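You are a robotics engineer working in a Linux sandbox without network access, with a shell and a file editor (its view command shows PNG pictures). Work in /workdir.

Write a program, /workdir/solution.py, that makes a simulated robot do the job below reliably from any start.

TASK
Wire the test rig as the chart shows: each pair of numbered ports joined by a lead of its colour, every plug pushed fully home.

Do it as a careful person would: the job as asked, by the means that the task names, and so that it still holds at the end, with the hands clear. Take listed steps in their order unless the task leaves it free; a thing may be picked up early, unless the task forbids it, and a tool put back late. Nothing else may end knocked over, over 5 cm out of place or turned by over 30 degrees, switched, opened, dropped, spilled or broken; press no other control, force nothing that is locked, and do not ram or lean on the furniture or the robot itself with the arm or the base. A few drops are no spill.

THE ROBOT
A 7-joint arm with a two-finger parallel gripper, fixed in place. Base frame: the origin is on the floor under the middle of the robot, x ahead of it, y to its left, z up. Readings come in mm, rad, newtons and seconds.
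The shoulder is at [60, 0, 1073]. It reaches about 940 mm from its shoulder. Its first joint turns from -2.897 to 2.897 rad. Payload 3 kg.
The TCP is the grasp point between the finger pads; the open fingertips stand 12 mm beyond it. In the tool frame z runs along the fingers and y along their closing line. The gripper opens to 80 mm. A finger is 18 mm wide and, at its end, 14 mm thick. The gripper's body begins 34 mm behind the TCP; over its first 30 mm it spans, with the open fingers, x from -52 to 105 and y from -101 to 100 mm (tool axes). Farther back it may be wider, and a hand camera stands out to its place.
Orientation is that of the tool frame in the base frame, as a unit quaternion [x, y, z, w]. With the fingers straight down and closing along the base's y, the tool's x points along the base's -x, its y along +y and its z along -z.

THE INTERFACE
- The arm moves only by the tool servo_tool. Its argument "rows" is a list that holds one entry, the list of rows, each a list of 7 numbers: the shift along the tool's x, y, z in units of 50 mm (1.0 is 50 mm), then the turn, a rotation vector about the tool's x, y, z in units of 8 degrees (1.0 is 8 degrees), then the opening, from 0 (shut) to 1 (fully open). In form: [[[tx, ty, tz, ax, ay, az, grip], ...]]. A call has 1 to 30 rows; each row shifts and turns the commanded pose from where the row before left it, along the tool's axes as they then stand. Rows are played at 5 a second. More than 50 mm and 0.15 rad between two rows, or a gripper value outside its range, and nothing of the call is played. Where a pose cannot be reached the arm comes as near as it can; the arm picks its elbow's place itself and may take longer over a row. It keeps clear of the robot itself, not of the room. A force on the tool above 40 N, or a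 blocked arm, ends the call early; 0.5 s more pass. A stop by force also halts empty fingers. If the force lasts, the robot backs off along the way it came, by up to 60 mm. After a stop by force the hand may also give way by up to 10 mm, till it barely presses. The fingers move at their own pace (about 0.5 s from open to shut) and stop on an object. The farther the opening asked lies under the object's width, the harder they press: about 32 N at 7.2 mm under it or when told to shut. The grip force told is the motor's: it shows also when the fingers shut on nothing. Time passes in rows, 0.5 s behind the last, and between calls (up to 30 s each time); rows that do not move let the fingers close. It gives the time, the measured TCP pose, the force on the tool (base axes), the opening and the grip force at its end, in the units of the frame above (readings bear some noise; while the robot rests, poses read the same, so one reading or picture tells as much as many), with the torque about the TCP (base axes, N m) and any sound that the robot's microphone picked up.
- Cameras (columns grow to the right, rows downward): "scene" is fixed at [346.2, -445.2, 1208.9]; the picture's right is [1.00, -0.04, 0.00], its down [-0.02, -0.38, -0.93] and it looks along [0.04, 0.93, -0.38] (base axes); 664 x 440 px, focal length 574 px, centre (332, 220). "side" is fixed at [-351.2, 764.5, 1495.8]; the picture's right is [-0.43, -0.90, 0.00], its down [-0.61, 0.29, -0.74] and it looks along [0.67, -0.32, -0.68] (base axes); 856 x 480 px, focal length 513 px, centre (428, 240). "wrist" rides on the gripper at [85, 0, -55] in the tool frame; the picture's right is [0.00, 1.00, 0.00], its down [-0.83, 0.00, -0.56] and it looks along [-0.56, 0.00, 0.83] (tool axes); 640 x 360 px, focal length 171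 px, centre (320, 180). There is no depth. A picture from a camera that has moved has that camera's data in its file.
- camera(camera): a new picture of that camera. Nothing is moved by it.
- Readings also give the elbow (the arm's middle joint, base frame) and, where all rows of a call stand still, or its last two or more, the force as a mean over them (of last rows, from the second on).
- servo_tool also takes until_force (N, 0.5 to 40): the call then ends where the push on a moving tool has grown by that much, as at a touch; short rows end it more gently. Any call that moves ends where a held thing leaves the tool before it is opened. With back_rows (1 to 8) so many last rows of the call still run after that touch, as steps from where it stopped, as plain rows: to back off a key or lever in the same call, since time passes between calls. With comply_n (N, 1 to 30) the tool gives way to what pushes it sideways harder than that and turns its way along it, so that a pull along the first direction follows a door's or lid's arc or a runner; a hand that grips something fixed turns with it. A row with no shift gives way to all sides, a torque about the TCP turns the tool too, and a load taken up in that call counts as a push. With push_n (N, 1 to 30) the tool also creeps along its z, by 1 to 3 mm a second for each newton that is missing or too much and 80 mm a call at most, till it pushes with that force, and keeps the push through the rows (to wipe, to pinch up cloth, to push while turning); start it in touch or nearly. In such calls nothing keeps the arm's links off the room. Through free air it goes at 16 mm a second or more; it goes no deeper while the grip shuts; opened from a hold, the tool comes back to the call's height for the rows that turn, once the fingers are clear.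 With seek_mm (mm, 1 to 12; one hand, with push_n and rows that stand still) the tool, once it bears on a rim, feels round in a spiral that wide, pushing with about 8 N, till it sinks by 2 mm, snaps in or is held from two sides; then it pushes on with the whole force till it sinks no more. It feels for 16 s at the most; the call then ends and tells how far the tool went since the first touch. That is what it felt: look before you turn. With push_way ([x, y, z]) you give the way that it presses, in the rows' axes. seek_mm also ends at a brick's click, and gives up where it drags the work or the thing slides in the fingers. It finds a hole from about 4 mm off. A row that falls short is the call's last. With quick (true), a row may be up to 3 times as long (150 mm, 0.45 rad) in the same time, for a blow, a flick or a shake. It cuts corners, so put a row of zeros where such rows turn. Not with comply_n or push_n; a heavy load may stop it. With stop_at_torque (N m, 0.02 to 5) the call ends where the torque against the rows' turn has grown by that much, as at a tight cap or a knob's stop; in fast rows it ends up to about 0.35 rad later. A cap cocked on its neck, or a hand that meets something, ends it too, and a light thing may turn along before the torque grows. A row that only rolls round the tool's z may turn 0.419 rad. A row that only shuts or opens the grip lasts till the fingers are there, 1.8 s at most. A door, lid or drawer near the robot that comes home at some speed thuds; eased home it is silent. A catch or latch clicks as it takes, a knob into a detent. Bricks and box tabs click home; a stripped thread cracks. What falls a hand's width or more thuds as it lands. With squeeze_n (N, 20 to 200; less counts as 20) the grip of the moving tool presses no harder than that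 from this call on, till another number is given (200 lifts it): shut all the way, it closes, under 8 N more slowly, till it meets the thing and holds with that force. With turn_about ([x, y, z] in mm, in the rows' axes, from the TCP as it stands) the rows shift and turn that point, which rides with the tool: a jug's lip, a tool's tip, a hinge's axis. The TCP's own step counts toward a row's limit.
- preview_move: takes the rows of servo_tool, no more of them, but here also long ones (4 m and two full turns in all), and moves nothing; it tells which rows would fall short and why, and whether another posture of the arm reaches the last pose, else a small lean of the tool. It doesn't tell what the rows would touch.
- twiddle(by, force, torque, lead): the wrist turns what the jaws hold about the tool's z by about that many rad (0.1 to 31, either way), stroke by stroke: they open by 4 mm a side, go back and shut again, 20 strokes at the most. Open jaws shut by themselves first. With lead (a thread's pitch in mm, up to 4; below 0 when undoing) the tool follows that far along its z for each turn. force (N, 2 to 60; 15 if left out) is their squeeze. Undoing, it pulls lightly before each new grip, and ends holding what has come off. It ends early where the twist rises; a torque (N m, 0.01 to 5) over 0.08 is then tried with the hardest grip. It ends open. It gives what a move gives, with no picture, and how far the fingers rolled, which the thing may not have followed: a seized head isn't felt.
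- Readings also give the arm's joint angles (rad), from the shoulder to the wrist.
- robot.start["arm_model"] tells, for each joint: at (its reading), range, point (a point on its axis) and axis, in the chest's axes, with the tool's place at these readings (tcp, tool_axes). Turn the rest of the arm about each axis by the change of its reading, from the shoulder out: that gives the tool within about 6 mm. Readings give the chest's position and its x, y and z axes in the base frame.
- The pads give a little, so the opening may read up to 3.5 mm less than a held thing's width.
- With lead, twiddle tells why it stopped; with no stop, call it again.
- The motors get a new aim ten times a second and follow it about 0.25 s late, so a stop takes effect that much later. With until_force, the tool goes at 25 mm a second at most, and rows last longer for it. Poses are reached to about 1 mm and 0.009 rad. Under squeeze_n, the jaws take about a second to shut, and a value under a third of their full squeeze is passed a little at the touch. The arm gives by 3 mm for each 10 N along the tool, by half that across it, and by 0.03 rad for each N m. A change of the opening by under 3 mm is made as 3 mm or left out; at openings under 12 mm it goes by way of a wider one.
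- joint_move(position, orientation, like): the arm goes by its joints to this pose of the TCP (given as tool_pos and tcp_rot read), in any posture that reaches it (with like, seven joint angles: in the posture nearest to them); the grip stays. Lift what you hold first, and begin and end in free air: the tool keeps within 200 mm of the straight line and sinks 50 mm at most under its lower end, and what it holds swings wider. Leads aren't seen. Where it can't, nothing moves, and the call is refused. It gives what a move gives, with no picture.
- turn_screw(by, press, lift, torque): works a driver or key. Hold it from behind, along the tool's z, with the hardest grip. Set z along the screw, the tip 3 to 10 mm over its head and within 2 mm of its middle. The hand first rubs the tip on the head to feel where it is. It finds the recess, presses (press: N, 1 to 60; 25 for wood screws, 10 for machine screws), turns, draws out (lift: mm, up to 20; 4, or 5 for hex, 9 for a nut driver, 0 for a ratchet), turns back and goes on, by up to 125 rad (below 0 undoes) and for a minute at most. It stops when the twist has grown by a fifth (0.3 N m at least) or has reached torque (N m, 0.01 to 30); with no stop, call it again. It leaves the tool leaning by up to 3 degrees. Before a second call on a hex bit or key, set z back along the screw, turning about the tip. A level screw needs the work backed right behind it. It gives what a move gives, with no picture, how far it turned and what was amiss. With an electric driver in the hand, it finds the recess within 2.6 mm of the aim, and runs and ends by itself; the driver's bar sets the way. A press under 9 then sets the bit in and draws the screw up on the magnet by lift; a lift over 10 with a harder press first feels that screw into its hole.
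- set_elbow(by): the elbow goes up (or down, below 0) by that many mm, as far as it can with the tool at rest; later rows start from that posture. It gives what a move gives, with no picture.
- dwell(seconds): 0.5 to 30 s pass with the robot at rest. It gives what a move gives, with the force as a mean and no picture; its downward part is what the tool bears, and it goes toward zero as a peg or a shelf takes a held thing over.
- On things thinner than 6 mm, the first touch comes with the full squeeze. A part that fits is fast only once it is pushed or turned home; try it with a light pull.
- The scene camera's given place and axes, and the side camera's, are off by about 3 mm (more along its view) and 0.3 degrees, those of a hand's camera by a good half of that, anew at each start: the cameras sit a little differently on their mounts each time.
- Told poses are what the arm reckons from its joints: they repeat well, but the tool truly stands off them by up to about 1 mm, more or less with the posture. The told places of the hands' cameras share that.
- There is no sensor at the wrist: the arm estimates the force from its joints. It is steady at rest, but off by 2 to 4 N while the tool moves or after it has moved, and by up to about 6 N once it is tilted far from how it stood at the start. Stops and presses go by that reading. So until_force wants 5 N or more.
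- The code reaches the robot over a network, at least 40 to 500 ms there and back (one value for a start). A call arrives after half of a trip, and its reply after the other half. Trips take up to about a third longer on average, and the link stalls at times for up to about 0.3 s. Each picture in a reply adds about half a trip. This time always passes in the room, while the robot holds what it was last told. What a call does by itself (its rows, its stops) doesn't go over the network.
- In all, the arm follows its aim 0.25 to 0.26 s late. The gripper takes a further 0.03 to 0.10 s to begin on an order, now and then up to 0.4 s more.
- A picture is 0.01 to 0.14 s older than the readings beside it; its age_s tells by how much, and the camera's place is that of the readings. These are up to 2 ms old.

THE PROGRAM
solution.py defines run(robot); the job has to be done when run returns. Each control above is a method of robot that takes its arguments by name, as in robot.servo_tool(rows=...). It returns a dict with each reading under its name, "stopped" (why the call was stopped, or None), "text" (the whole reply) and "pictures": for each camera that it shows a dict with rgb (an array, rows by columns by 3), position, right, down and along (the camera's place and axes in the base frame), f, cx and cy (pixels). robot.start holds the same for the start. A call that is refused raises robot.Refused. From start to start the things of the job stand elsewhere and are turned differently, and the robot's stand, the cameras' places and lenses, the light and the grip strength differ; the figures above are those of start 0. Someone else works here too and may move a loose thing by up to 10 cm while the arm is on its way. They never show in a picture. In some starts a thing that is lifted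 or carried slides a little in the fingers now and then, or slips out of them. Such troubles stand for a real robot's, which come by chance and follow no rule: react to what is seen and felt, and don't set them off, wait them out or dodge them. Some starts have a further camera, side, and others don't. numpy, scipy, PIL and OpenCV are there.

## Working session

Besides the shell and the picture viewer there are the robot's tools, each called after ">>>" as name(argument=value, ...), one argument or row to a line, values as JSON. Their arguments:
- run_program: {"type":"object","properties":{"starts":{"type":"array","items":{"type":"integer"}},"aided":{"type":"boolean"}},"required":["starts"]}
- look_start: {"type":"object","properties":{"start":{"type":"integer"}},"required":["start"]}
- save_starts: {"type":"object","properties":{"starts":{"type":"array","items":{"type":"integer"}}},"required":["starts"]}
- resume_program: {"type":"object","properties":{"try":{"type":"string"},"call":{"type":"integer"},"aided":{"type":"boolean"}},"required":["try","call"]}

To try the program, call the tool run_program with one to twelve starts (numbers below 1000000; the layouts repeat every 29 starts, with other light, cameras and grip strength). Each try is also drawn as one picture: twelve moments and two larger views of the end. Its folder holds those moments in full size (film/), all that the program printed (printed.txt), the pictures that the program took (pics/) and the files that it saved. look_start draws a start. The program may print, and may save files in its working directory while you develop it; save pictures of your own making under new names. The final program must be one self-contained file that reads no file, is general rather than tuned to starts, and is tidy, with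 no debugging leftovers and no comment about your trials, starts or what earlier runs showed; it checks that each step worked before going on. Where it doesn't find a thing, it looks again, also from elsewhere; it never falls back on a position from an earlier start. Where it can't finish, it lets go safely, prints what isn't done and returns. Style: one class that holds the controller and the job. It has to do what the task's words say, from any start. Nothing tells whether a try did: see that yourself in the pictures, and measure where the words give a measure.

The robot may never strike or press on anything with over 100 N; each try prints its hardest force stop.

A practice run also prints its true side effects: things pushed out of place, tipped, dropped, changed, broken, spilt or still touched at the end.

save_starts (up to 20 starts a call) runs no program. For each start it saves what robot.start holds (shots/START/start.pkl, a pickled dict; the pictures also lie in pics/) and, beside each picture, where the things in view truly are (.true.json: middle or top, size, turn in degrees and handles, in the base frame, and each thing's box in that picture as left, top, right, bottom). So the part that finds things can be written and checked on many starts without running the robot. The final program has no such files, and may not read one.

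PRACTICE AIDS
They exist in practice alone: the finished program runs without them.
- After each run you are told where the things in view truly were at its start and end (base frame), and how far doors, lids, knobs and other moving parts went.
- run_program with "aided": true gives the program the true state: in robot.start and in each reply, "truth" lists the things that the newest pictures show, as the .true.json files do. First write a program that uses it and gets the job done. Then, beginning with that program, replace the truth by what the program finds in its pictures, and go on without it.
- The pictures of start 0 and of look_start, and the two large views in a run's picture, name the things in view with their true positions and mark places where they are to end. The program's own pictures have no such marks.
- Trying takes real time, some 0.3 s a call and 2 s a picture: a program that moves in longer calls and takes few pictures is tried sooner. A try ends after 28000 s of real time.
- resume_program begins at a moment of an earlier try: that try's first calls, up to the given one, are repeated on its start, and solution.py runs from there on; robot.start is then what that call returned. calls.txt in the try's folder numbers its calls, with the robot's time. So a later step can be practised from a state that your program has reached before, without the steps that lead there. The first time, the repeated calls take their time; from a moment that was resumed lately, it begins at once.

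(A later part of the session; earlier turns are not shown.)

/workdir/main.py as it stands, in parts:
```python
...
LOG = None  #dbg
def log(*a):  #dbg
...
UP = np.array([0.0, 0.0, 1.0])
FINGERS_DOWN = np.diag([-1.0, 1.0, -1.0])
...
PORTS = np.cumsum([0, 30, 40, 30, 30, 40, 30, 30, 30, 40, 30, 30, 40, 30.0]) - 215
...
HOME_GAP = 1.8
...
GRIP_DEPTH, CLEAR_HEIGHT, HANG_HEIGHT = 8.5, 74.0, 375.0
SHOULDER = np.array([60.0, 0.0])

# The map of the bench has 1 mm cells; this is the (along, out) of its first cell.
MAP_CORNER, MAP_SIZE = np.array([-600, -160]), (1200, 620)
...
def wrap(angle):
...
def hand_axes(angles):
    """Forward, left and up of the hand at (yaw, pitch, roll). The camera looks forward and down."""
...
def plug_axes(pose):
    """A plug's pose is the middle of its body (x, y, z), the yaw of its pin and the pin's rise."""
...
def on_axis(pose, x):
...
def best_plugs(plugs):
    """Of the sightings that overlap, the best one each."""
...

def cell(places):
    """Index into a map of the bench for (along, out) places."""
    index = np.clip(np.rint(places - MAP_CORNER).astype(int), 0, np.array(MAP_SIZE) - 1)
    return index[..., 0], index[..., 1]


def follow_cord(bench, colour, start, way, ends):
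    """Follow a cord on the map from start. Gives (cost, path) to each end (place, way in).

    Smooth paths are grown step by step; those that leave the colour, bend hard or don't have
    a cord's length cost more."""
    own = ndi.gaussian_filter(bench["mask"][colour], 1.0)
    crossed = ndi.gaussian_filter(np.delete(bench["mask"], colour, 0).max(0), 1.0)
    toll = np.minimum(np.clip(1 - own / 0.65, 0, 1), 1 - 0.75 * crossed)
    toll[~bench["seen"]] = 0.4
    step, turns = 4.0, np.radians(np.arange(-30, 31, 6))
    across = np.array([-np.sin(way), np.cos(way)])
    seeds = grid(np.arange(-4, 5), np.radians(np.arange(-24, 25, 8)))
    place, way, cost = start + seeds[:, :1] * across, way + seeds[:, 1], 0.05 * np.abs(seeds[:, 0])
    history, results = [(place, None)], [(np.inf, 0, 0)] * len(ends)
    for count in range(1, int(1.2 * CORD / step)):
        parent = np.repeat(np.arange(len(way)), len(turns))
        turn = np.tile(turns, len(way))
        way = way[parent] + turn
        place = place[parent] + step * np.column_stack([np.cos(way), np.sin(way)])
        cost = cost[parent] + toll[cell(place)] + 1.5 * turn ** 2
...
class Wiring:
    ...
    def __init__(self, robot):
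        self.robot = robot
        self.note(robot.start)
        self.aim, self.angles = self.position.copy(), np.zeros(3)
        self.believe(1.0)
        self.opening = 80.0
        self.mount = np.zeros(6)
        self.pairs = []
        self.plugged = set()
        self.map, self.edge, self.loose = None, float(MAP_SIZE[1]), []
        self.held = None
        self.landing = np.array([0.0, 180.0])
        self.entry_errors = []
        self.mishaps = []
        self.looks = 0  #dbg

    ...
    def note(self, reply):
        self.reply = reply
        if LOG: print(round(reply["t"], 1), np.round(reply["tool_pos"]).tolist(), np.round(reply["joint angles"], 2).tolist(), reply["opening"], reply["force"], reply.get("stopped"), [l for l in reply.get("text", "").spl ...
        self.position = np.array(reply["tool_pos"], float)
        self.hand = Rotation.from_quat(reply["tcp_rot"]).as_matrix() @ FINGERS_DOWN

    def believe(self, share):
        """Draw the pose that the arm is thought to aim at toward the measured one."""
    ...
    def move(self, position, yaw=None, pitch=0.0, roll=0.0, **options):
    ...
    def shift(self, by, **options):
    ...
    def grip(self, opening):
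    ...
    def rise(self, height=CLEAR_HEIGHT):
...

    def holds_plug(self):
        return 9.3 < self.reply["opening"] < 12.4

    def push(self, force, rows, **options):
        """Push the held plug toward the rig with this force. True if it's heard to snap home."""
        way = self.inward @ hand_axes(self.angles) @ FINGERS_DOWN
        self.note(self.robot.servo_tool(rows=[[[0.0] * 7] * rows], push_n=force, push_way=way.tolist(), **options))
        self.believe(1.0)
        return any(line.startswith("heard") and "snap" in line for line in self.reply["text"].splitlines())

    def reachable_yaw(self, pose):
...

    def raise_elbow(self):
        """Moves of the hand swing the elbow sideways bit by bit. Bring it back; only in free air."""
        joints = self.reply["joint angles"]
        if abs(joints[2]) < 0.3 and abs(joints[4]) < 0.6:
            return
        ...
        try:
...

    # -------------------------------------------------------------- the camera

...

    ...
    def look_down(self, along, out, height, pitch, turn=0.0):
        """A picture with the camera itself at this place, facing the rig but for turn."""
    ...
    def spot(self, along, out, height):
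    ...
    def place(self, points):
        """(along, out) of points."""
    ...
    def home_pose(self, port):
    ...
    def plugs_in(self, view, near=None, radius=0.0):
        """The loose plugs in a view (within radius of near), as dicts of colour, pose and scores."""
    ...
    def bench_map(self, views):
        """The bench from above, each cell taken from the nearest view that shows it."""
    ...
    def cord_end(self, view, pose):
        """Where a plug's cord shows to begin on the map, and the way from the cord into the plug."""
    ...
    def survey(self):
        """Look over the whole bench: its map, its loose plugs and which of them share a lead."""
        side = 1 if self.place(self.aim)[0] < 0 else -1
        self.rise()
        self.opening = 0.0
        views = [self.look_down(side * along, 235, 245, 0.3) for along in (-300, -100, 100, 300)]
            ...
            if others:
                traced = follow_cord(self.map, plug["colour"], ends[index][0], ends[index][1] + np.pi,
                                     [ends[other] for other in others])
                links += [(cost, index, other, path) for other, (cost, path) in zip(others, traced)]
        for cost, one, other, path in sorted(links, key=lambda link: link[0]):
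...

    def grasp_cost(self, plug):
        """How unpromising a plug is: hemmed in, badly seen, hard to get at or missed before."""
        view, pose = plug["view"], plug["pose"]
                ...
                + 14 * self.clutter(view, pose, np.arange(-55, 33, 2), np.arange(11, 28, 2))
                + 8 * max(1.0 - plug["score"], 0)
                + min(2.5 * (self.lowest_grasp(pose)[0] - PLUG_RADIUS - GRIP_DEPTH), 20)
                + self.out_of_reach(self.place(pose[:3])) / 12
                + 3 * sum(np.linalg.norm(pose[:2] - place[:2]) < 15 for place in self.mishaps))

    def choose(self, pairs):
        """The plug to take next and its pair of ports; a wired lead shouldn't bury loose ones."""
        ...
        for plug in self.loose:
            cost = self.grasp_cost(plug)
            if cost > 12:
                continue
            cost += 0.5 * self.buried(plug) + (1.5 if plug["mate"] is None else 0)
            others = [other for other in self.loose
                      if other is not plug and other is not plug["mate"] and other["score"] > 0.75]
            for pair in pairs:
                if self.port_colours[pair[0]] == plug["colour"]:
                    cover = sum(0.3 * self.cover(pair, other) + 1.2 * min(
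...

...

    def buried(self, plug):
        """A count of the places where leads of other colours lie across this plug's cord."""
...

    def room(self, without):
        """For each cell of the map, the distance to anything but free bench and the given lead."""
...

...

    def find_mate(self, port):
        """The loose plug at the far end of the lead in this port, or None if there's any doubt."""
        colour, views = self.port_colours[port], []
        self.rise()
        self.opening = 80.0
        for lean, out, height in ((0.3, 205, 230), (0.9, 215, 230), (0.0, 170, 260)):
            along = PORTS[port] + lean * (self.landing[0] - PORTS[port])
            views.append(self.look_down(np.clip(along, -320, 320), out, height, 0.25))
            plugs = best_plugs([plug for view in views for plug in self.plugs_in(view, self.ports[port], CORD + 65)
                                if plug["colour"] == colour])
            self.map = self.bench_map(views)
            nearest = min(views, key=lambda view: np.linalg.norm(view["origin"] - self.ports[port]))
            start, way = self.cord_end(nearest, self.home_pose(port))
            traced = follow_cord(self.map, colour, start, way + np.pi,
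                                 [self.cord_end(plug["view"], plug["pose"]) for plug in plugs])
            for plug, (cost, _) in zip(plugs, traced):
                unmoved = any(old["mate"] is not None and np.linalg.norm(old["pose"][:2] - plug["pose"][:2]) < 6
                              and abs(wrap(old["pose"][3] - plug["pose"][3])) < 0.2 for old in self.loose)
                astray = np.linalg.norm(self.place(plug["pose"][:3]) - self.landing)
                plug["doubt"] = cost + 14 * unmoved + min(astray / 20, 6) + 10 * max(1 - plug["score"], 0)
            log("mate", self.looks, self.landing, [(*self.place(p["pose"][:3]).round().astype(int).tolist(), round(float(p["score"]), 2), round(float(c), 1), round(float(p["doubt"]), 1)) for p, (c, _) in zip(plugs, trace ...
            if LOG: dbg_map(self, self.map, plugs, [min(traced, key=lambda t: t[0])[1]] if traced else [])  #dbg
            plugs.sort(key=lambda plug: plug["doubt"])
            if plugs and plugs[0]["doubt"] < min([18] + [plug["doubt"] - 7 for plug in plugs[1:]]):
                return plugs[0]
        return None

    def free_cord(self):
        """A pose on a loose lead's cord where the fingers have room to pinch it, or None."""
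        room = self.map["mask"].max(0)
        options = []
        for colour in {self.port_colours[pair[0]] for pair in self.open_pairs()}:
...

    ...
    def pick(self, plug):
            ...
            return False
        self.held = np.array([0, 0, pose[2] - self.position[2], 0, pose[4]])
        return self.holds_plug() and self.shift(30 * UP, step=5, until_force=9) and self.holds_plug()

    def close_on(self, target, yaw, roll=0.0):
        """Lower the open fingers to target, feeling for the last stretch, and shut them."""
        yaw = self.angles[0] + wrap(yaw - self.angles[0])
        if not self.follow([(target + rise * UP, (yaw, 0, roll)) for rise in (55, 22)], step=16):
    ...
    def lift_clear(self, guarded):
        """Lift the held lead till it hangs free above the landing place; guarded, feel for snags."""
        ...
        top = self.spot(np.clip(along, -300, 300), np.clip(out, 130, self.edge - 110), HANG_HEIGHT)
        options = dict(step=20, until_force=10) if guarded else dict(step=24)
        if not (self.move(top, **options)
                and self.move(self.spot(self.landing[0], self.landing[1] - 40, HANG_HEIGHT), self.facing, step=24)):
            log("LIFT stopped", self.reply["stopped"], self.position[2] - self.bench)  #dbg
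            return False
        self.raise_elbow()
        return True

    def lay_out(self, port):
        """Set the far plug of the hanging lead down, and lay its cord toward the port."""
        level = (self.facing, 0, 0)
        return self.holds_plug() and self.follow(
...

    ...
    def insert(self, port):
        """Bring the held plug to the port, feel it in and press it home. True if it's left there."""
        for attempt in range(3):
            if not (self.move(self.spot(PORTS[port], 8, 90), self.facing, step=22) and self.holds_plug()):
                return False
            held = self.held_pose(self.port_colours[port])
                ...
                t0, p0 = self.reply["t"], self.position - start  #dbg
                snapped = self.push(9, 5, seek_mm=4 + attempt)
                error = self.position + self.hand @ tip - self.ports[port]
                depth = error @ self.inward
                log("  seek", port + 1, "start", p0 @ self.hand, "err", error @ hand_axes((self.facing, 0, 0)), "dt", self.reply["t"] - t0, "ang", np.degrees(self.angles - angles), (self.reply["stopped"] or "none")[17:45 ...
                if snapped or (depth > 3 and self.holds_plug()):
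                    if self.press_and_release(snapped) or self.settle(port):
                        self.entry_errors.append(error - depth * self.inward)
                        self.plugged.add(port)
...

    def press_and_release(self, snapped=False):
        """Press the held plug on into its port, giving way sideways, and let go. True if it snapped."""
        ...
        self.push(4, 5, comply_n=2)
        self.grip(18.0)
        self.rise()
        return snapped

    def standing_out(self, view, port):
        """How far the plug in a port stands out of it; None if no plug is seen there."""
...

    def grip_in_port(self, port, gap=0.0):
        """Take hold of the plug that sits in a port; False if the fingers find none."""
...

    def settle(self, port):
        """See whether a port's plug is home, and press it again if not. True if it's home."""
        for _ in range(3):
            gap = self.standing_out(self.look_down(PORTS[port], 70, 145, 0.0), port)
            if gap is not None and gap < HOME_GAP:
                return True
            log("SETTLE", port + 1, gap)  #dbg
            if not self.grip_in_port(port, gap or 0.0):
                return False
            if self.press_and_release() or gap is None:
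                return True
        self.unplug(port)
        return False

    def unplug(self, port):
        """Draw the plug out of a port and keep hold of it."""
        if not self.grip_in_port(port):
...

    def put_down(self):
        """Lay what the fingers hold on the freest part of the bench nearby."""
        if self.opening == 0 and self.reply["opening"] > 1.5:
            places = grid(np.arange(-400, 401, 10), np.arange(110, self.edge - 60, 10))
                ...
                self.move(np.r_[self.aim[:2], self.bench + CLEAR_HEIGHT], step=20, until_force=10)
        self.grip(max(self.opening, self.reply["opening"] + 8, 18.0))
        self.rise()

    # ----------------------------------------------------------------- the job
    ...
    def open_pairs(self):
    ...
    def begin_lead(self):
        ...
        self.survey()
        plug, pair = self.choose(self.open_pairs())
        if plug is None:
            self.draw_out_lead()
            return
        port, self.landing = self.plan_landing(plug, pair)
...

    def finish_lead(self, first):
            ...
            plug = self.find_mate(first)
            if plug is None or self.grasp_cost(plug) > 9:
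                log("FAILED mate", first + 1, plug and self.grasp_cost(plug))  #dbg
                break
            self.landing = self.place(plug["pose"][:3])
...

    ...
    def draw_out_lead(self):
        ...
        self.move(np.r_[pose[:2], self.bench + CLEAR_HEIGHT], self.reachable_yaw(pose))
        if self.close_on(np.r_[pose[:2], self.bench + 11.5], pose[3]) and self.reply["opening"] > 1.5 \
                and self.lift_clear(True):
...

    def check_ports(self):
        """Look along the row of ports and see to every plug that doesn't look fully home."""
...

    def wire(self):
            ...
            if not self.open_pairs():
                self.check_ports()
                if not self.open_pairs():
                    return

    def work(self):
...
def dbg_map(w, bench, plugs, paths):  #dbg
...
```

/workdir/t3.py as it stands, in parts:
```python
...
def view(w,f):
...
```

View /workdir/v/a.png

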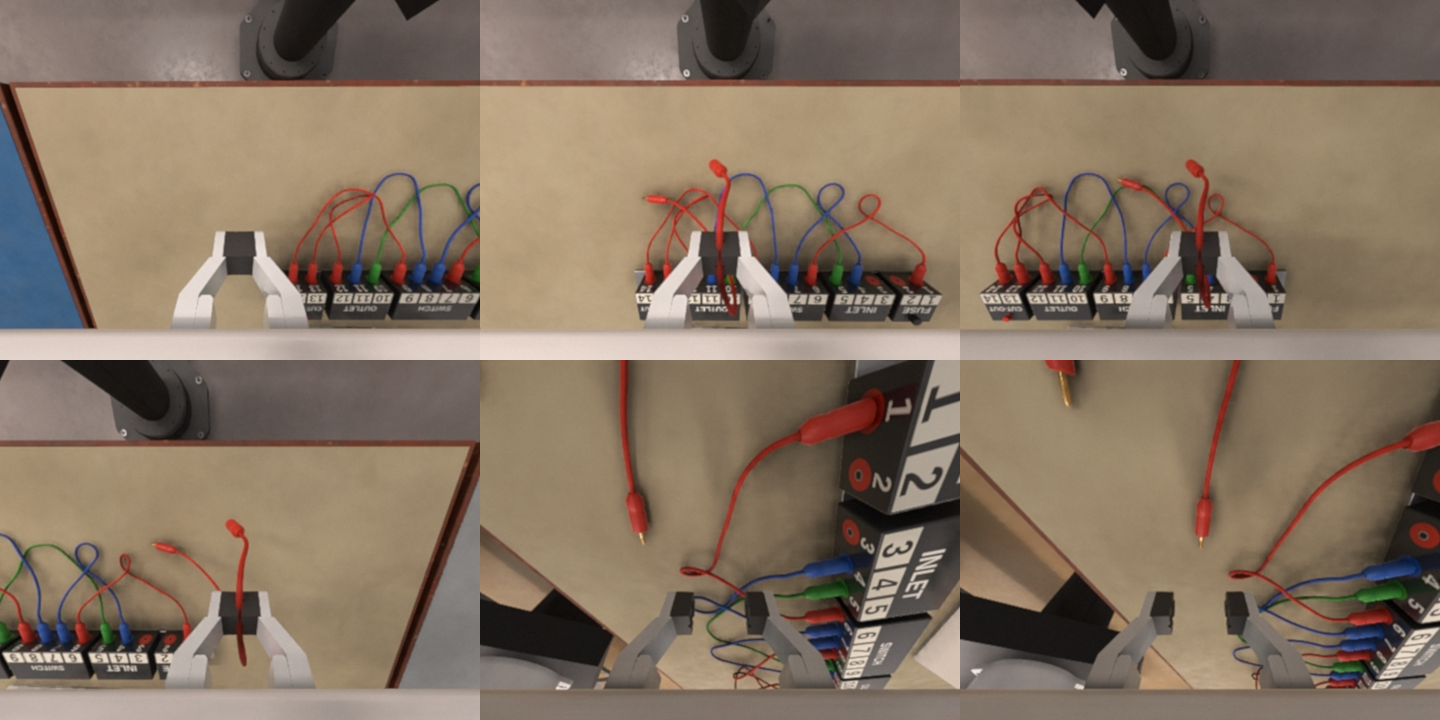

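```bash
cd /workdir; cp main.py old2.py; python - <<'E'
s=open('main.py').read()
def rep(a,b,n=1):
    global s
    assert s.count(a)==n,(s.count(a),a)
    s=s.replace(a,b)
def between(a,b,new):
    global s
    i=s.index(a);j=s.index(b,i)
    s=s[:i]+new+s[j:]

# posture
between('    def raise_elbow(self):','    # -------------------------------------------------------------- the camera','''    def raise_elbow(self, slack=0.3):
        """Moves of the hand swing the elbow sideways bit by bit. Bring it back; only in free air."""
        bearing = np.arctan2(self.aim[1], self.aim[0] - SHOULDER[0])
        upright = np.array([bearing, 0.3, 0.0, 2.0, 0.0, 1.1, bearing - self.angles[0]])
        turn = Rotation.from_matrix(hand_axes(self.angles) @ FINGERS_DOWN).as_quat()
        for share in (1.0, 0.3, 0.5, 1.0):
            joints = np.array(self.reply["joint angles"])
            if abs(joints[2]) < slack and abs(joints[4]) < 0.6:
                return
            t0 = self.reply["t"]  #dbg
            try:
                self.note(self.robot.joint_move(position=self.aim.tolist(), orientation=turn.tolist(),
                                                like=(joints + share * (upright - joints)).tolist()))
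            except self.robot.Refused:
                log("elbow REFUSED", share, joints)  #dbg
                continue
            log("elbow", share, joints, np.array(self.reply["joint angles"]), self.position - self.aim, self.reply["t"] - t0, self.reply["stopped"])  #dbg
            self.believe(1.0 if self.reply["stopped"] else 0.5)
            if share == 1.0:
                return

''')
between('''        options = dict(step=20, until_force=10) if guarded else dict(step=24)''','    def lay_out(self, port):','''        options = dict(step=20, until_force=10) if guarded else dict(step=24)
        legs = ((0.5 * (self.aim + top), None, options), (top, None, options),
                (self.spot(self.landing[0], self.landing[1] - 40, HANG_HEIGHT), self.facing, dict(step=24)))
        for (position, yaw, options), slack in zip(legs, (0.15, 0.8, 0.3)):
            if not self.move(position, yaw, **options):
                log("LIFT stopped", self.reply["stopped"], self.position[2] - self.bench)  #dbg
                return False
            self.raise_elbow(slack)
        return True

''')

# snaps are noted in one place
rep('''        self.robot = robot
        self.note(robot.start)
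''','''        self.robot = robot
        self.snaps = 0
        self.note(robot.start)
''')
rep('''        self.position = np.array(reply["tool_pos"], float)
''','''        self.snaps += any(line.startswith("heard") and "snap" in line for line in reply.get("text", "").splitlines())
        self.position = np.array(reply["tool_pos"], float)
''')
rep('''        """Push the held plug toward the rig with this force. True if it's heard to snap home."""''','''        """Push the held plug toward the rig with this force."""''')
rep('''        return any(line.startswith("heard") and "snap" in line for line in self.reply["text"].splitlines())
''','')
rep('''        self.plugged = set()
''','''        self.plugged, self.snapped = set(), set()
''')
rep('''                snapped = self.push(9, 5, seek_mm=4 + attempt)
''','''                self.push(9, 5, seek_mm=4 + attempt)
''')
rep('''self.reply["opening"], "snap" * snapped)  #dbg
                if snapped or (depth > 3 and self.holds_plug()):
                    if self.press_and_release(snapped) or self.settle(port):
''','''self.reply["opening"], "snap" * (self.snaps - snaps))  #dbg
                if self.snaps > snaps or (depth > 3 and self.holds_plug()):
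                    if self.press_and_release(port, snaps) or self.settle(port):
''')
rep('''        """Bring the held plug to the port, feel it in and press it home. True if it's left there."""
''','''        """Bring the held plug to the port, feel it in and press it home. True if it's left there."""
        snaps = self.snaps
        self.snapped.discard(port)
''')
between('    def press_and_release(self','    def standing_out(','''    def press_and_release(self, port, snaps):
        """Press the held plug on into its port, giving way sideways, and let go.

        True if it was heard to snap home since so many snaps had been counted."""
        for force in (22, 30):
            self.push(force, 10, comply_n=2)
            log("  press", force, "out", float(self.place(self.position)[1]), np.array(self.reply["force"]) @ self.hand, (self.reply["stopped"] or "")[17:60], "snap" * (self.snaps - snaps))  #dbg
            if self.snaps > snaps:
                break
        self.push(4, 5, comply_n=2)
        self.grip(18.0)
        self.rise()
        if self.snaps > snaps:
            self.snapped.add(port)
        return self.snaps > snaps

''')
between('    def settle(self, port):','    def unplug(self, port):','''    def settle(self, port):
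        """Press a port's plug again till it snaps or looks home; else draw it out. True if it's home."""
        allowed = HOME_GAP + (2.7 if port in self.snapped else 0)
        for presses in range(4):
            gap = self.standing_out(self.look_down(PORTS[port], 70, 145, 0.0), port)
            log("SETTLE", port + 1, presses, gap, port in self.snapped)  #dbg
            if presses and (gap is None or gap < allowed):
                return True
            if not self.grip_in_port(port, gap or 0.0):
                return False
            if self.press_and_release(port, self.snaps):
                return True
        self.unplug(port)
        return False

''')

# fingers shut only well above the bench
rep('''        side = 1 if self.place(self.aim)[0] < 0 else -1
        self.rise()
''','''        side = 1 if self.place(self.aim)[0] < 0 else -1
        self.rise(150)
''')

# neighbours
rep('''def cell(places):''','''def in_the_way(other, plug):
    """Whether a finger would come down on the other plug when this one is taken."""
    local = (on_axis(other["pose"], np.linspace(-12, 15, 10)) - plug["pose"][:3]) @ plug_axes(plug["pose"])
    return other is not plug and other["score"] > 0.8 and ((np.abs(local[:, 0]) < 12) & (np.abs(local[:, 1]) < 28)).any()


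def cell(places):''')
rep('''    def grasp_cost(self, plug):
        """How unpromising a plug is: hemmed in, badly seen, hard to get at or missed before."""''','''    def grasp_cost(self, plug, others):
        """How unpromising a plug is: hemmed in, badly seen, hard to get at or missed before."""''')
rep('''                + 8 * max(1.0 - plug["score"], 0)
''','''                + 6 * any(in_the_way(other, plug) for other in others)
                + 8 * max(1.0 - plug["score"], 0)
''')
rep('''                + 3 * sum(np.linalg.norm(pose[:2] - place[:2]) < 15 for place in self.mishaps))''','''                + 5 * sum(np.linalg.norm(pose[:2] - place[:2]) < 15 for place in self.mishaps))''')
rep('''            cost = self.grasp_cost(plug)
            if cost > 12:
                continue
            cost += 0.5 * self.buried(plug) + (1.5 if plug["mate"] is None else 0)
''','''            cost = self.grasp_cost(plug, self.loose) + (2.5 if plug["mate"] is None else 0)
            if cost > 9.5:
                continue
            cost += self.dragging(plug)
''')
between('    def buried(self, plug):','    def room(self, without):','''    def dragging(self, plug):
        """The harm in lifting a lead from under others, which may be dragged toward the bench's edge."""
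        path, mask = plug["path"], self.map["mask"]
        if not len(path):
            return 0.0
        over = np.delete(mask, plug["colour"], 0).max(0)[cell(path)] > mask[plug["colour"]][cell(path)] + 0.1
        harm = 0.5 * ndi.label(over)[1]
        for other in self.loose:
            if other["mate"] is None or other is plug or other is plug["mate"]:
                continue
            crossing = np.linalg.norm(path[:, None] - other["path"], axis=-1).min(1) < 6
            outmost = other["path"][:, 1].max()
            alike = other["colour"] == plug["colour"]
            if (crossing & (outmost > path[:, 1].max() if alike else over)).any():
                harm += np.clip((outmost - self.edge + 130) / 80, 0, 1)
        return harm

''')

between('    def find_mate(self, port):','    def free_cord(self):','''    def find_mate(self, port):
        """The loose plug at the far end of the lead in this port, if it's sure and can be taken."""
        colour, views, seen = self.port_colours[port], [], []
        self.rise()
        self.opening = 80.0
        for lean, out, height in ((0.3, 205, 230), (0.9, 215, 230), (0.0, 170, 260)):
            along = PORTS[port] + lean * (self.landing[0] - PORTS[port])
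            views.append(self.look_down(np.clip(along, -320, 320), out, height, 0.25))
            seen = best_plugs(seen + self.plugs_in(views[-1]))
            plugs = [plug for plug in seen if plug["colour"] == colour]
            ends = [self.cord_end(plug["view"], plug["pose"]) for plug in plugs]
            self.map = self.bench_map(views)
            nearest = min(views, key=lambda view: np.linalg.norm(view["origin"] - self.ports[port]))
            traced = follow_cord(self.map, colour, self.cord_end(nearest, self.home_pose(port)), ends)
            for plug, end, (cost, _) in zip(plugs, ends, traced):
                unmoved = any(old["mate"] is not None and np.linalg.norm(old["pose"][:2] - plug["pose"][:2]) < 6
                              and abs(wrap(old["pose"][3] - plug["pose"][3])) < 0.2 for old in self.loose)
                astray = np.linalg.norm(self.place(plug["pose"][:3]) - self.landing)
                plug["doubt"] = cost + 14 * unmoved + min(astray / 20, 6) + 10 * max(1 - plug["score"], 0)
                if plug["doubt"] < 25 and len(plugs) > 1:
                    paired = follow_cord(self.map, colour, end, [other for other in ends if other is not end])
                    plug["doubt"] += max(10 - min(link[0] for link in paired), 0)
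            log("mate", self.looks, self.landing, [(*self.place(p["pose"][:3]).round().astype(int).tolist(), round(float(p["score"]), 2), round(float(c), 1), round(float(p["doubt"]), 1)) for p, (c, _) in zip(plugs, traced) if c < 60])  #dbg
            if LOG: dbg_map(self, self.map, plugs, [min(traced, key=lambda t: t[0])[1]] if traced else [])  #dbg
            plugs.sort(key=lambda plug: plug["doubt"])
            if plugs and plugs[0]["doubt"] < min([18] + [plug["doubt"] - 7 for plug in plugs[1:]]):
                if self.grasp_cost(plugs[0], seen) > 2: log("mate COST", self.grasp_cost(plugs[0], seen))  #dbg
                return plugs[0] if self.grasp_cost(plugs[0], seen) < 9.5 else None
        return None

''')
rep('''            if plug is None or self.grasp_cost(plug) > 9:
                log("FAILED mate", first + 1, plug and self.grasp_cost(plug))  #dbg
''','''            if plug is None:
                log("FAILED mate", first + 1)  #dbg
''')
rep('''def follow_cord(bench, colour, start, way, ends):
    """Follow a cord on the map from start. Gives (cost, path) to each end (place, way in).
''','''def follow_cord(bench, colour, first, ends):
    """Follow a cord on the map from its first end. Gives (cost, path) to each of ends (place, way in).
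''')
rep('''    across = np.array([-np.sin(way), np.cos(way)])
''','''    start, way = first[0], first[1] + np.pi
    across = np.array([-np.sin(way), np.cos(way)])
''')
rep('''                traced = follow_cord(self.map, plug["colour"], ends[index][0], ends[index][1] + np.pi,
                                     [ends[other] for other in others])
''','''                traced = follow_cord(self.map, plug["colour"], ends[index], [ends[other] for other in others])
''')

# a wrong catch is let go where it lies
rep('''        self.held = np.array([0, 0, pose[2] - self.position[2], 0, pose[4]])
        return self.holds_plug() and self.shift(30 * UP, step=5, until_force=9) and self.holds_plug()
''','''        self.held = np.array([0, 0, pose[2] - self.position[2], 0, pose[4]])
        if self.holds_plug() and self.shift(30 * UP, step=5, until_force=9) and self.holds_plug():
            return True
        self.let_go()
        return False
''')
rep('''    def holds_plug(self):''','''    def let_go(self):
        self.grip(max(self.reply["opening"] + 7, 18.0) if self.opening == 0 else self.opening)
        self.rise()

    def holds_something(self):
        return self.opening == 0 and self.reply["opening"] > 1.0

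    def holds_plug(self):''')
rep('''        self.grip(18.0)
        self.rise()
''','''        self.let_go()
''',2)
rep('''            self.grip(18.0)
            self.rise()
''','''            self.let_go()
''')
rep('''        if self.opening == 0 and self.reply["opening"] > 1.5:''','''        if self.holds_something():''')
rep('''        self.grip(max(self.opening, self.reply["opening"] + 8, 18.0))
        self.rise()
''','''        self.let_go()
''')
between('''        if self.close_on(np.r_[pose[:2], self.bench + 11.5]''','    def check_ports(self):','''        if (self.close_on(np.r_[pose[:2], self.bench + 11.5], pose[3]) and self.holds_something()
                and self.lift_clear(True)):
            ends = self.landing[0] + np.array([1, -1]) * 80 * (np.sign(self.landing[0]) or 1)
            if (self.move(self.spot(ends[0], self.landing[1], 250), step=24)
                    and self.move(self.spot(ends[1], self.landing[1], 45), step=15)):
                self.shift(-28 * UP, step=5, until_force=6)
                self.let_go()
        self.put_down()

''')
open('main.py','w').write(s)
E
cp main.py solution.py; python -c "import main"; grep -n "let_go\|\.buried\|grasp_cost" main.py | cut -c1-140
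```

```text
426:    def let_go(self):
771:    def grasp_cost(self, plug, others):
786:            cost = self.grasp_cost(plug, self.loose) + (2.5 if plug["mate"] is None else 0)
876:                if self.grasp_cost(plugs[0], seen) > 2: log("mate COST", self.grasp_cost(plugs[0], seen))  #dbg
877:                return plugs[0] if self.grasp_cost(plugs[0], seen) < 9.5 else None
948:        self.let_go()
1048:        self.let_go()
1073:        self.let_go()
1098:            self.let_go()
1117:        self.let_go()
1192:                self.let_go()
```

```bash
cd /workdir; python - <<'E'
s=open('main.py').read()
def rep(a,b,n=1):
    global s
    assert s.count(a)==n,(s.count(a),a)
    s=s.replace(a,b)
rep('''    def choose(self, pairs):''','''    def choose(self, limit):''')
rep('''            if cost > 9.5:
                continue''','''            if cost > limit:
                continue''')
rep('''            for pair in pairs:
                if self.port_colours[pair[0]] == plug["colour"]:''','''            for pair in self.open_pairs():
                if self.port_colours[pair[0]] == plug["colour"]:''')
rep('''        plug, pair = self.choose(self.open_pairs())
        if plug is None:
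''','''        plug, pair = self.choose(GRASP_LIMIT + 3 * self.idle_rounds)
        self.idle_rounds = self.idle_rounds + 1 if plug is None else 0
        if plug is None:
''')
rep('''seen) < 9.5 else None''','''seen) < GRASP_LIMIT else None''')
rep('''        self.mishaps = []
''','''        self.mishaps, self.idle_rounds = [], 0
''')
rep('''SHOULDER = np.array([60.0, 0.0])
''','''SHOULDER = np.array([60.0, 0.0])
GRASP_LIMIT = 9.5
''')
rep('''                self.check_ports()
                if not self.open_pairs():
                    return
''','''                self.check_ports()
            if not self.open_pairs() or self.idle_rounds > 6:
                return
''')
open('main.py','w').write(s)
E
cp main.py solution.py; python -c "import main"; python -m pyflakes main.py 2>/dev/null; nproc
```

```text
2
```

>>> run_program(
  starts=[1,3,5,7,8,10,11,13,15,16,17,18],
)

```text
start 1: the simulator could not run this start; take another

start 3: the simulator could not run this start; take another

start 5: the simulator could not run this start; take another

start 7: the program ran to its end; ended at 921 s after 389 calls; force stops 0; side effects: none; picture: runs/011_start7/film.png
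truly, at the start (base frame, mm): red lead middle [83.0, 600.0, 743.0]; red plug middle [164.0, 537.0, 746.0], turned 109.0 degrees; red plug middle [182.0, 574.0, 746.0], turned 122.0 degrees; red lead middle [530.0, 369.0, 743.0]; red plug middle [443.0, 424.0, 746.0], turned 92.0 degrees; red plug middle [473.0, 454.0, 746.0], turned 104.0 degrees; blue lead middle [165.0, 679.0, 743.0]; blue plug middle [242.0, 610.0, 746.0], turned 168.0 degrees; blue plug middle [263.0, 647.0, 746.0], turned 170.0 degrees; green lead middle [335.0, 408.0, 743.0]; green plug middle [255.0, 473.0, 746.0], turned 166.0 degrees; green plug middle [287.0, 500.0, 746.0], turned 114.0 degrees; blue lead middle [608.0, 259.0, 743.0]; blue plug middle [557.0, 349.0, 746.0], turned -79.0 degrees; blue plug middle [598.0, 362.0, 746.0], turned 125.0 degrees; red lead middle [68.0, 720.0, 743.0]
truly, at the end (base frame, mm): red lead middle [205.0, 631.0, 754.0]; red plug middle [262.0, 705.0, 766.0], turned 140.0 degrees; red plug middle [290.0, 677.0, 766.0], turned 135.0 degrees; red lead middle [429.0, 431.0, 754.0]; red plug middle [545.0, 422.0, 766.0], turned 131.0 degrees; red plug middle [425.0, 542.0, 766.0], turned -41.0 degrees; blue lead middle [283.0, 549.0, 759.0]; blue plug middle [312.0, 655.0, 766.0], turned 132.0 degrees; blue plug middle [382.0, 585.0, 766.0], turned 134.0 degrees; green lead middle [329.0, 512.0, 751.0]; green plug middle [333.0, 634.0, 766.0], turned -16.0 degrees; green plug middle [453.0, 514.0, 766.0], turned -33.0 degrees; blue lead middle [377.0, 454.0, 752.0]; blue plug middle [403.0, 564.0, 766.0], turned -123.0 degrees; blue plug middle [474.0, 493.0, 766.0], turned -63.0 degrees; red lead middle [256.0, 616.0, 760.0]
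The rig is wired.

start 8: the program ran to its end; ended at 883 s after 432 calls; force stops 0; side effects: none; picture: runs/011_start8/film.png
truly, at the start (base frame, mm): red lead middle [397.0, 542.0, 743.0]; red plug middle [398.0, 439.0, 746.0], turned 58.0 degrees; red plug middle [439.0, 448.0, 746.0], turned 71.0 degrees; red lead middle [534.0, -48.0, 743.0]; red plug middle [547.0, 54.0, 746.0], turned 29.0 degrees; red plug middle [587.0, 40.0, 746.0], turned 39.0 degrees; blue lead middle [478.0, 422.0, 743.0]; blue plug middle [462.0, 319.0, 746.0], turned 96.0 degrees; blue plug middle [503.0, 324.0, 746.0], turned 91.0 degrees; green lead middle [364.0, 110.0, 742.0]; green plug middle [408.0, 203.0, 746.0], turned 41.0 degrees; green plug middle [442.0, 178.0, 746.0], turned -32.0 degrees; blue lead middle [636.0, -201.0, 743.0]; blue plug middle [572.0, -120.0, 746.0], turned 145.0 degrees; blue plug middle [610.0, -102.0, 746.0], turned 131.0 degrees; red lead middle [577.0, 544.0, 743.0]
truly, at the end (base frame, mm): red lead middle [555.0, 307.0, 757.0]; red plug middle [634.0, 393.0, 766.0], turned 14.0 degrees; red plug middle [634.0, 223.0, 766.0], turned 65.0 degrees; red lead middle [539.0, 17.0, 757.0]; red plug middle [634.0, 33.0, 766.0], turned 87.0 degrees; red plug middle [634.0, -7.0, 766.0], turned 89.0 degrees; blue lead middle [539.0, 235.0, 758.0]; blue plug middle [634.0, 293.0, 766.0], turned 65.0 degrees; blue plug middle [634.0, 193.0, 766.0], turned 90.0 degrees; green lead middle [566.0, 157.0, 751.0]; green plug middle [634.0, 93.0, 766.0], turned -90.0 degrees; green plug middle [634.0, 263.0, 766.0], turned -87.0 degrees; blue lead middle [554.0, 121.0, 767.0]; blue plug middle [634.0, 163.0, 766.0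], turned -89.0 degrees; blue plug middle [634.0, 63.0, 766.0], turned 113.0 degrees; red lead middle [543.0, 322.0, 750.0]
The rig is wired.

start 10: the program ran to its end; ended at 851 s after 406 calls; force stops 0; side effects: none; picture: runs/011_start10/film.png
truly, at the start (base frame, mm): red lead middle [164.0, 602.0, 743.0]; red plug middle [221.0, 516.0, 746.0], turned 91.0 degrees; red plug middle [251.0, 546.0, 746.0], turned 104.0 degrees; red lead middle [468.0, 161.0, 743.0]; red plug middle [366.0, 176.0, 746.0], turned 118.0 degrees; red plug middle [381.0, 216.0, 746.0], turned 128.0 degrees; blue lead middle [67.0, 535.0, 743.0]; blue plug middle [103.0, 438.0, 746.0], turned 147.0 degrees; blue plug middle [139.0, 461.0, 746.0], turned 139.0 degrees; green lead middle [377.0, 315.0, 743.0]; green plug middle [309.0, 393.0, 746.0], turned 156.0 degrees; green plug middle [346.0, 413.0, 746.0], turned 104.0 degrees; blue lead middle [642.0, 138.0, 743.0]; blue plug middle [578.0, 218.0, 746.0], turned 146.0 degrees; blue plug middle [615.0, 237.0, 746.0], turned 132.0 degrees; red lead middle [152.0, 518.0, 743.0]
truly, at the end (base frame, mm): red lead middle [306.0, 517.0, 760.0]; red plug middle [396.0, 500.0, 766.0], turned 25.0 degrees; red plug middle [276.0, 620.0, 766.0], turned -67.0 degrees; red lead middle [529.0, 276.0, 751.0]; red plug middle [559.0, 338.0, 766.0], turned -45.0 degrees; red plug middle [531.0, 366.0, 766.0], turned -36.0 degrees; blue lead middle [318.0, 462.0, 759.0]; blue plug middle [418.0, 479.0, 766.0], turned -45.0 degrees; blue plug middle [347.0, 550.0, 766.0], turned 16.0 degrees; green lead middle [370.0, 403.0, 755.0]; green plug middle [488.0, 408.0, 766.0], turned -46.0 degrees; green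 plug middle [368.0, 528.0, 766.0], turned -24.0 degrees; blue lead middle [410.0, 374.0, 766.0]; blue plug middle [439.0, 458.0, 766.0], turned -45.0 degrees; blue plug middle [510.0, 387.0, 766.0], turned -39.0 degrees; red lead middle [243.0, 518.0, 752.0]
The rig is wired.

start 11: the simulator could not run this start; take another

start 13: the simulator could not run this start; take another

start 15: the program ran to its end; ended at 1078 s after 461 calls; force stops 1, the hardest at 40 N; side effects: none; picture: runs/011_start15/film.png
truly, at the start (base frame, mm): red lead middle [143.0, 595.0, 743.0]; red plug middle [135.0, 492.0, 746.0], turned 53.0 degrees; red plug middle [176.0, 497.0, 746.0], turned 65.0 degrees; red lead middle [638.0, 201.0, 743.0]; red plug middle [556.0, 264.0, 746.0], turned 89.0 degrees; red plug middle [588.0, 291.0, 746.0], turned 99.0 degrees; blue lead middle [275.0, 596.0, 743.0]; blue plug middle [292.0, 494.0, 746.0], turned 169.0 degrees; blue plug middle [331.0, 509.0, 746.0], turned 144.0 degrees; green lead middle [317.0, 311.0, 743.0]; green plug middle [270.0, 403.0, 746.0], turned 142.0 degrees; green plug middle [311.0, 414.0, 746.0], turned 90.0 degrees; blue lead middle [571.0, 149.0, 744.0]; blue plug middle [495.0, 217.0, 746.0], turned 74.0 degrees; blue plug middle [529.0, 242.0, 746.0], turned 162.0 degrees; red lead middle [230.0, 678.0, 744.0]
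truly, at the end (base frame, mm): red lead middle [360.0, 516.0, 754.0]; red plug middle [347.0, 620.0, 766.0], turned 108.0 degrees; red plug middle [467.0, 500.0, 766.0], turned -84.0 degrees; red lead middle [542.0, 326.0, 757.0]; red plug middle [651.0, 316.0, 766.0], turned 136.0 degrees; red plug middle [531.0, 436.0, 766.0], turned -43.0 degrees; blue lead middle [383.0, 446.0, 753.0]; blue plug middle [488.0, 479.0, 766.0], turned -123.0 degrees; blue plug middle [417.0, 549.0, 766.0], turned 1.0 degrees; green lead middle [462.0, 413.0, 758.0]; green plug middle [559.0, 408.0, 766.0], turned -47.0 degrees; green plug middle [439.0, 528.0, 766.0], turned -37.0 degrees; blue lead middle [492.0, 405.0, 773.0]; blue plug middle [510.0, 457.0, 766.0], turned 4.0 degrees; blue plug middle [580.0, 387.0, 766.0], turned -53.0 degrees; red lead middle [306.0, 532.0, 756.0]
The rig is wired.

start 16: the program ran to its end; ended at 848 s after 388 calls; force stops 0; side effects: none; picture: runs/011_start16/film.png
truly, at the start (base frame, mm): red lead middle [77.0, 668.0, 743.0]; red plug middle [126.0, 578.0, 746.0], turned 86.0 degrees; red plug middle [158.0, 605.0, 746.0], turned 99.0 degrees; red lead middle [566.0, 312.0, 743.0]; red plug middle [472.0, 352.0, 746.0], turned -137.0 degrees; red plug middle [496.0, 387.0, 746.0], turned 113.0 degrees; blue lead middle [92.0, 780.0, 744.0]; blue plug middle [136.0, 688.0, 746.0], turned -157.0 degrees; blue plug middle [163.0, 706.0, 746.0], turned -128.0 degrees; green lead middle [419.0, 382.0, 743.0]; green plug middle [350.0, 454.0, 746.0], turned 153.0 degrees; green plug middle [383.0, 481.0, 746.0], turned 104.0 degrees; blue lead middle [630.0, 369.0, 743.0]; blue plug middle [534.0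, 407.0, 746.0], turned 175.0 degrees; blue plug middle [558.0, 442.0, 746.0], turned 161.0 degrees; red lead middle [152.0, 733.0, 743.0]
truly, at the end (base frame, mm): red lead middle [286.0, 660.0, 763.0]; red plug middle [396.0, 642.0, 766.0], turned -153.0 degrees; red plug middle [276.0, 762.0, 766.0], turned 135.0 degrees; red lead middle [466.0, 442.0, 753.0]; red plug middle [531.0, 507.0, 766.0], turned -89.0 degrees; red plug middle [559.0, 479.0, 766.0], turned -46.0 degrees; blue lead middle [319.0, 594.0, 756.0]; blue plug middle [347.0, 691.0, 766.0], turned 35.0 degrees; blue plug middle [418.0, 620.0, 766.0], turned 126.0 degrees; green lead middle [360.0, 551.0, 750.0]; green plug middle [368.0, 670.0, 766.0], turned 16.0 degrees; green plug middle [488.0, 550.0, 766.0], turned 121.0 degrees; blue lead middle [404.0, 495.0, 753.0]; blue plug middle [439.0, 599.0, 766.0], turned 170.0 degrees; blue plug middle [509.0, 528.0, 766.0], turned -111.0 degrees; red lead middle [240.0, 659.0, 751.0]
The rig is wired.

start 17: the program ran to its end; ended at 893 s after 405 calls; force stops 0; side effects: none; picture: runs/011_start17/film.png
truly, at the start (base frame, mm): red lead middle [356.0, 334.0, 743.0]; red plug middle [383.0, 234.0, 746.0], turned 73.0 degrees; red plug middle [421.0, 253.0, 746.0], turned 86.0 degrees; red lead middle [330.0, -170.0, 743.0]; red plug middle [359.0, -72.0, 746.0], turned 148.0 degrees; red plug middle [396.0, -92.0, 746.0], turned 17.0 degrees; blue lead middle [485.0, 349.0, 743.0]; blue plug middle [476.0, 259.0, 746.0], turned 16.0 degrees; blue plug middle [517.0, 248.0, 746.0], turned 150.0 degrees; green lead middle [377.0, -1.0, 743.0]; green plug middle [412.0, 87.0, 746.0], turned 107.0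 degrees; green plug middle [451.0, 71.0, 746.0], turned 152.0 degrees; blue lead middle [539.0, -301.0, 743.0]; blue plug middle [524.0, -199.0, 746.0], turned 116.0 degrees; blue plug middle [566.0, -201.0, 746.0], turned 102.0 degrees; red lead middle [493.0, 484.0, 743.0]
truly, at the end (base frame, mm): red lead middle [492.0, 214.0, 753.0]; red plug middle [583.0, 223.0, 766.0], turned -104.0 degrees; red plug middle [584.0, 263.0, 766.0], turned -89.0 degrees; red lead middle [510.0, -53.0, 763.0]; red plug middle [584.0, 33.0, 766.0], turned -89.0 degrees; red plug middle [584.0, -137.0, 766.0], turned -101.0 degrees; blue lead middle [496.0, 115.0, 755.0]; blue plug middle [584.0, 93.0, 766.0], turned -65.0 degrees; blue plug middle [584.0, 193.0, 766.0], turned 46.0 degrees; green lead middle [496.0, 86.0, 751.0]; green plug middle [584.0, 163.0, 766.0], turned -98.0 degrees; green plug middle [584.0, -7.0, 766.0], turned 69.0 degrees; blue lead middle [503.0, 22.0, 766.0]; blue plug middle [584.0, 63.0, 766.0], turned -89.0 degrees; blue plug middle [584.0, -37.0, 766.0], turned 129.0 degrees; red lead middle [502.0, 211.0, 759.0]
The rig is wired.

start 18: the program ran to its end; ended at 897 s after 404 calls; force stops 0; side effects: none; picture: runs/011_start18/film.png
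truly, at the start (base frame, mm): red lead middle [149.0, 596.0, 743.0]; red plug middle [228.0, 530.0, 746.0], turned 104.0 degrees; red plug middle [248.0, 567.0, 746.0], turned 123.0 degrees; red lead middle [514.0, 216.0, 743.0]; red plug middle [422.0, 261.0, 746.0], turned 101.0 degrees; red plug middle [448.0, 294.0, 746.0], turned 110.0 degrees; blue lead middle [72.0, 542.0, 743.0]; blue plug middle [151.0, 471.0, 746.0], turned -129.0 degrees; blue plug middle [168.0, 513.0, 746.0], turned -128.0 degrees; green lead middle [325.0, 317.0, 743.0]; green plug middle [223.0, 332.0, 746.0], turned -164.0 degrees; green plug middle [238.0, 372.0, 746.0], turned 144.0 degrees; blue lead middle [571.0, 301.0, 743.0]; blue plug middle [471.0, 327.0, 746.0], turned -178.0 degrees; blue plug middle [490.0, 365.0, 746.0], turned 168.0 degrees; red lead middle [40.0, 613.0, 743.0]
truly, at the end (base frame, mm): red lead middle [257.0, 557.0, 759.0]; red plug middle [361.0, 535.0, 766.0], turned -168.0 degrees; red plug middle [241.0, 655.0, 766.0], turned 135.0 degrees; red lead middle [440.0, 318.0, 750.0]; red plug middle [495.0, 401.0, 766.0], turned -42.0 degrees; red plug middle [524.0, 373.0, 766.0], turned 8.0 degrees; blue lead middle [283.0, 478.0, 761.0]; blue plug middle [312.0, 585.0, 766.0], turned 125.0 degrees; blue plug middle [382.0, 514.0, 766.0], turned 134.0 degrees; green lead middle [328.0, 441.0, 750.0]; green plug middle [333.0, 564.0, 766.0], turned -28.0 degrees; green plug middle [453.0, 443.0, 766.0], turned 91.0 degrees; blue lead middle [368.0, 390.0, 752.0]; blue plug middle [403.0, 493.0, 766.0], turned 156.0 degrees; blue plug middle [474.0, 422.0, 766.0], turned -73.0 degrees; red lead middle [207.0, 554.0, 757.0]
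The rig is wired.
```

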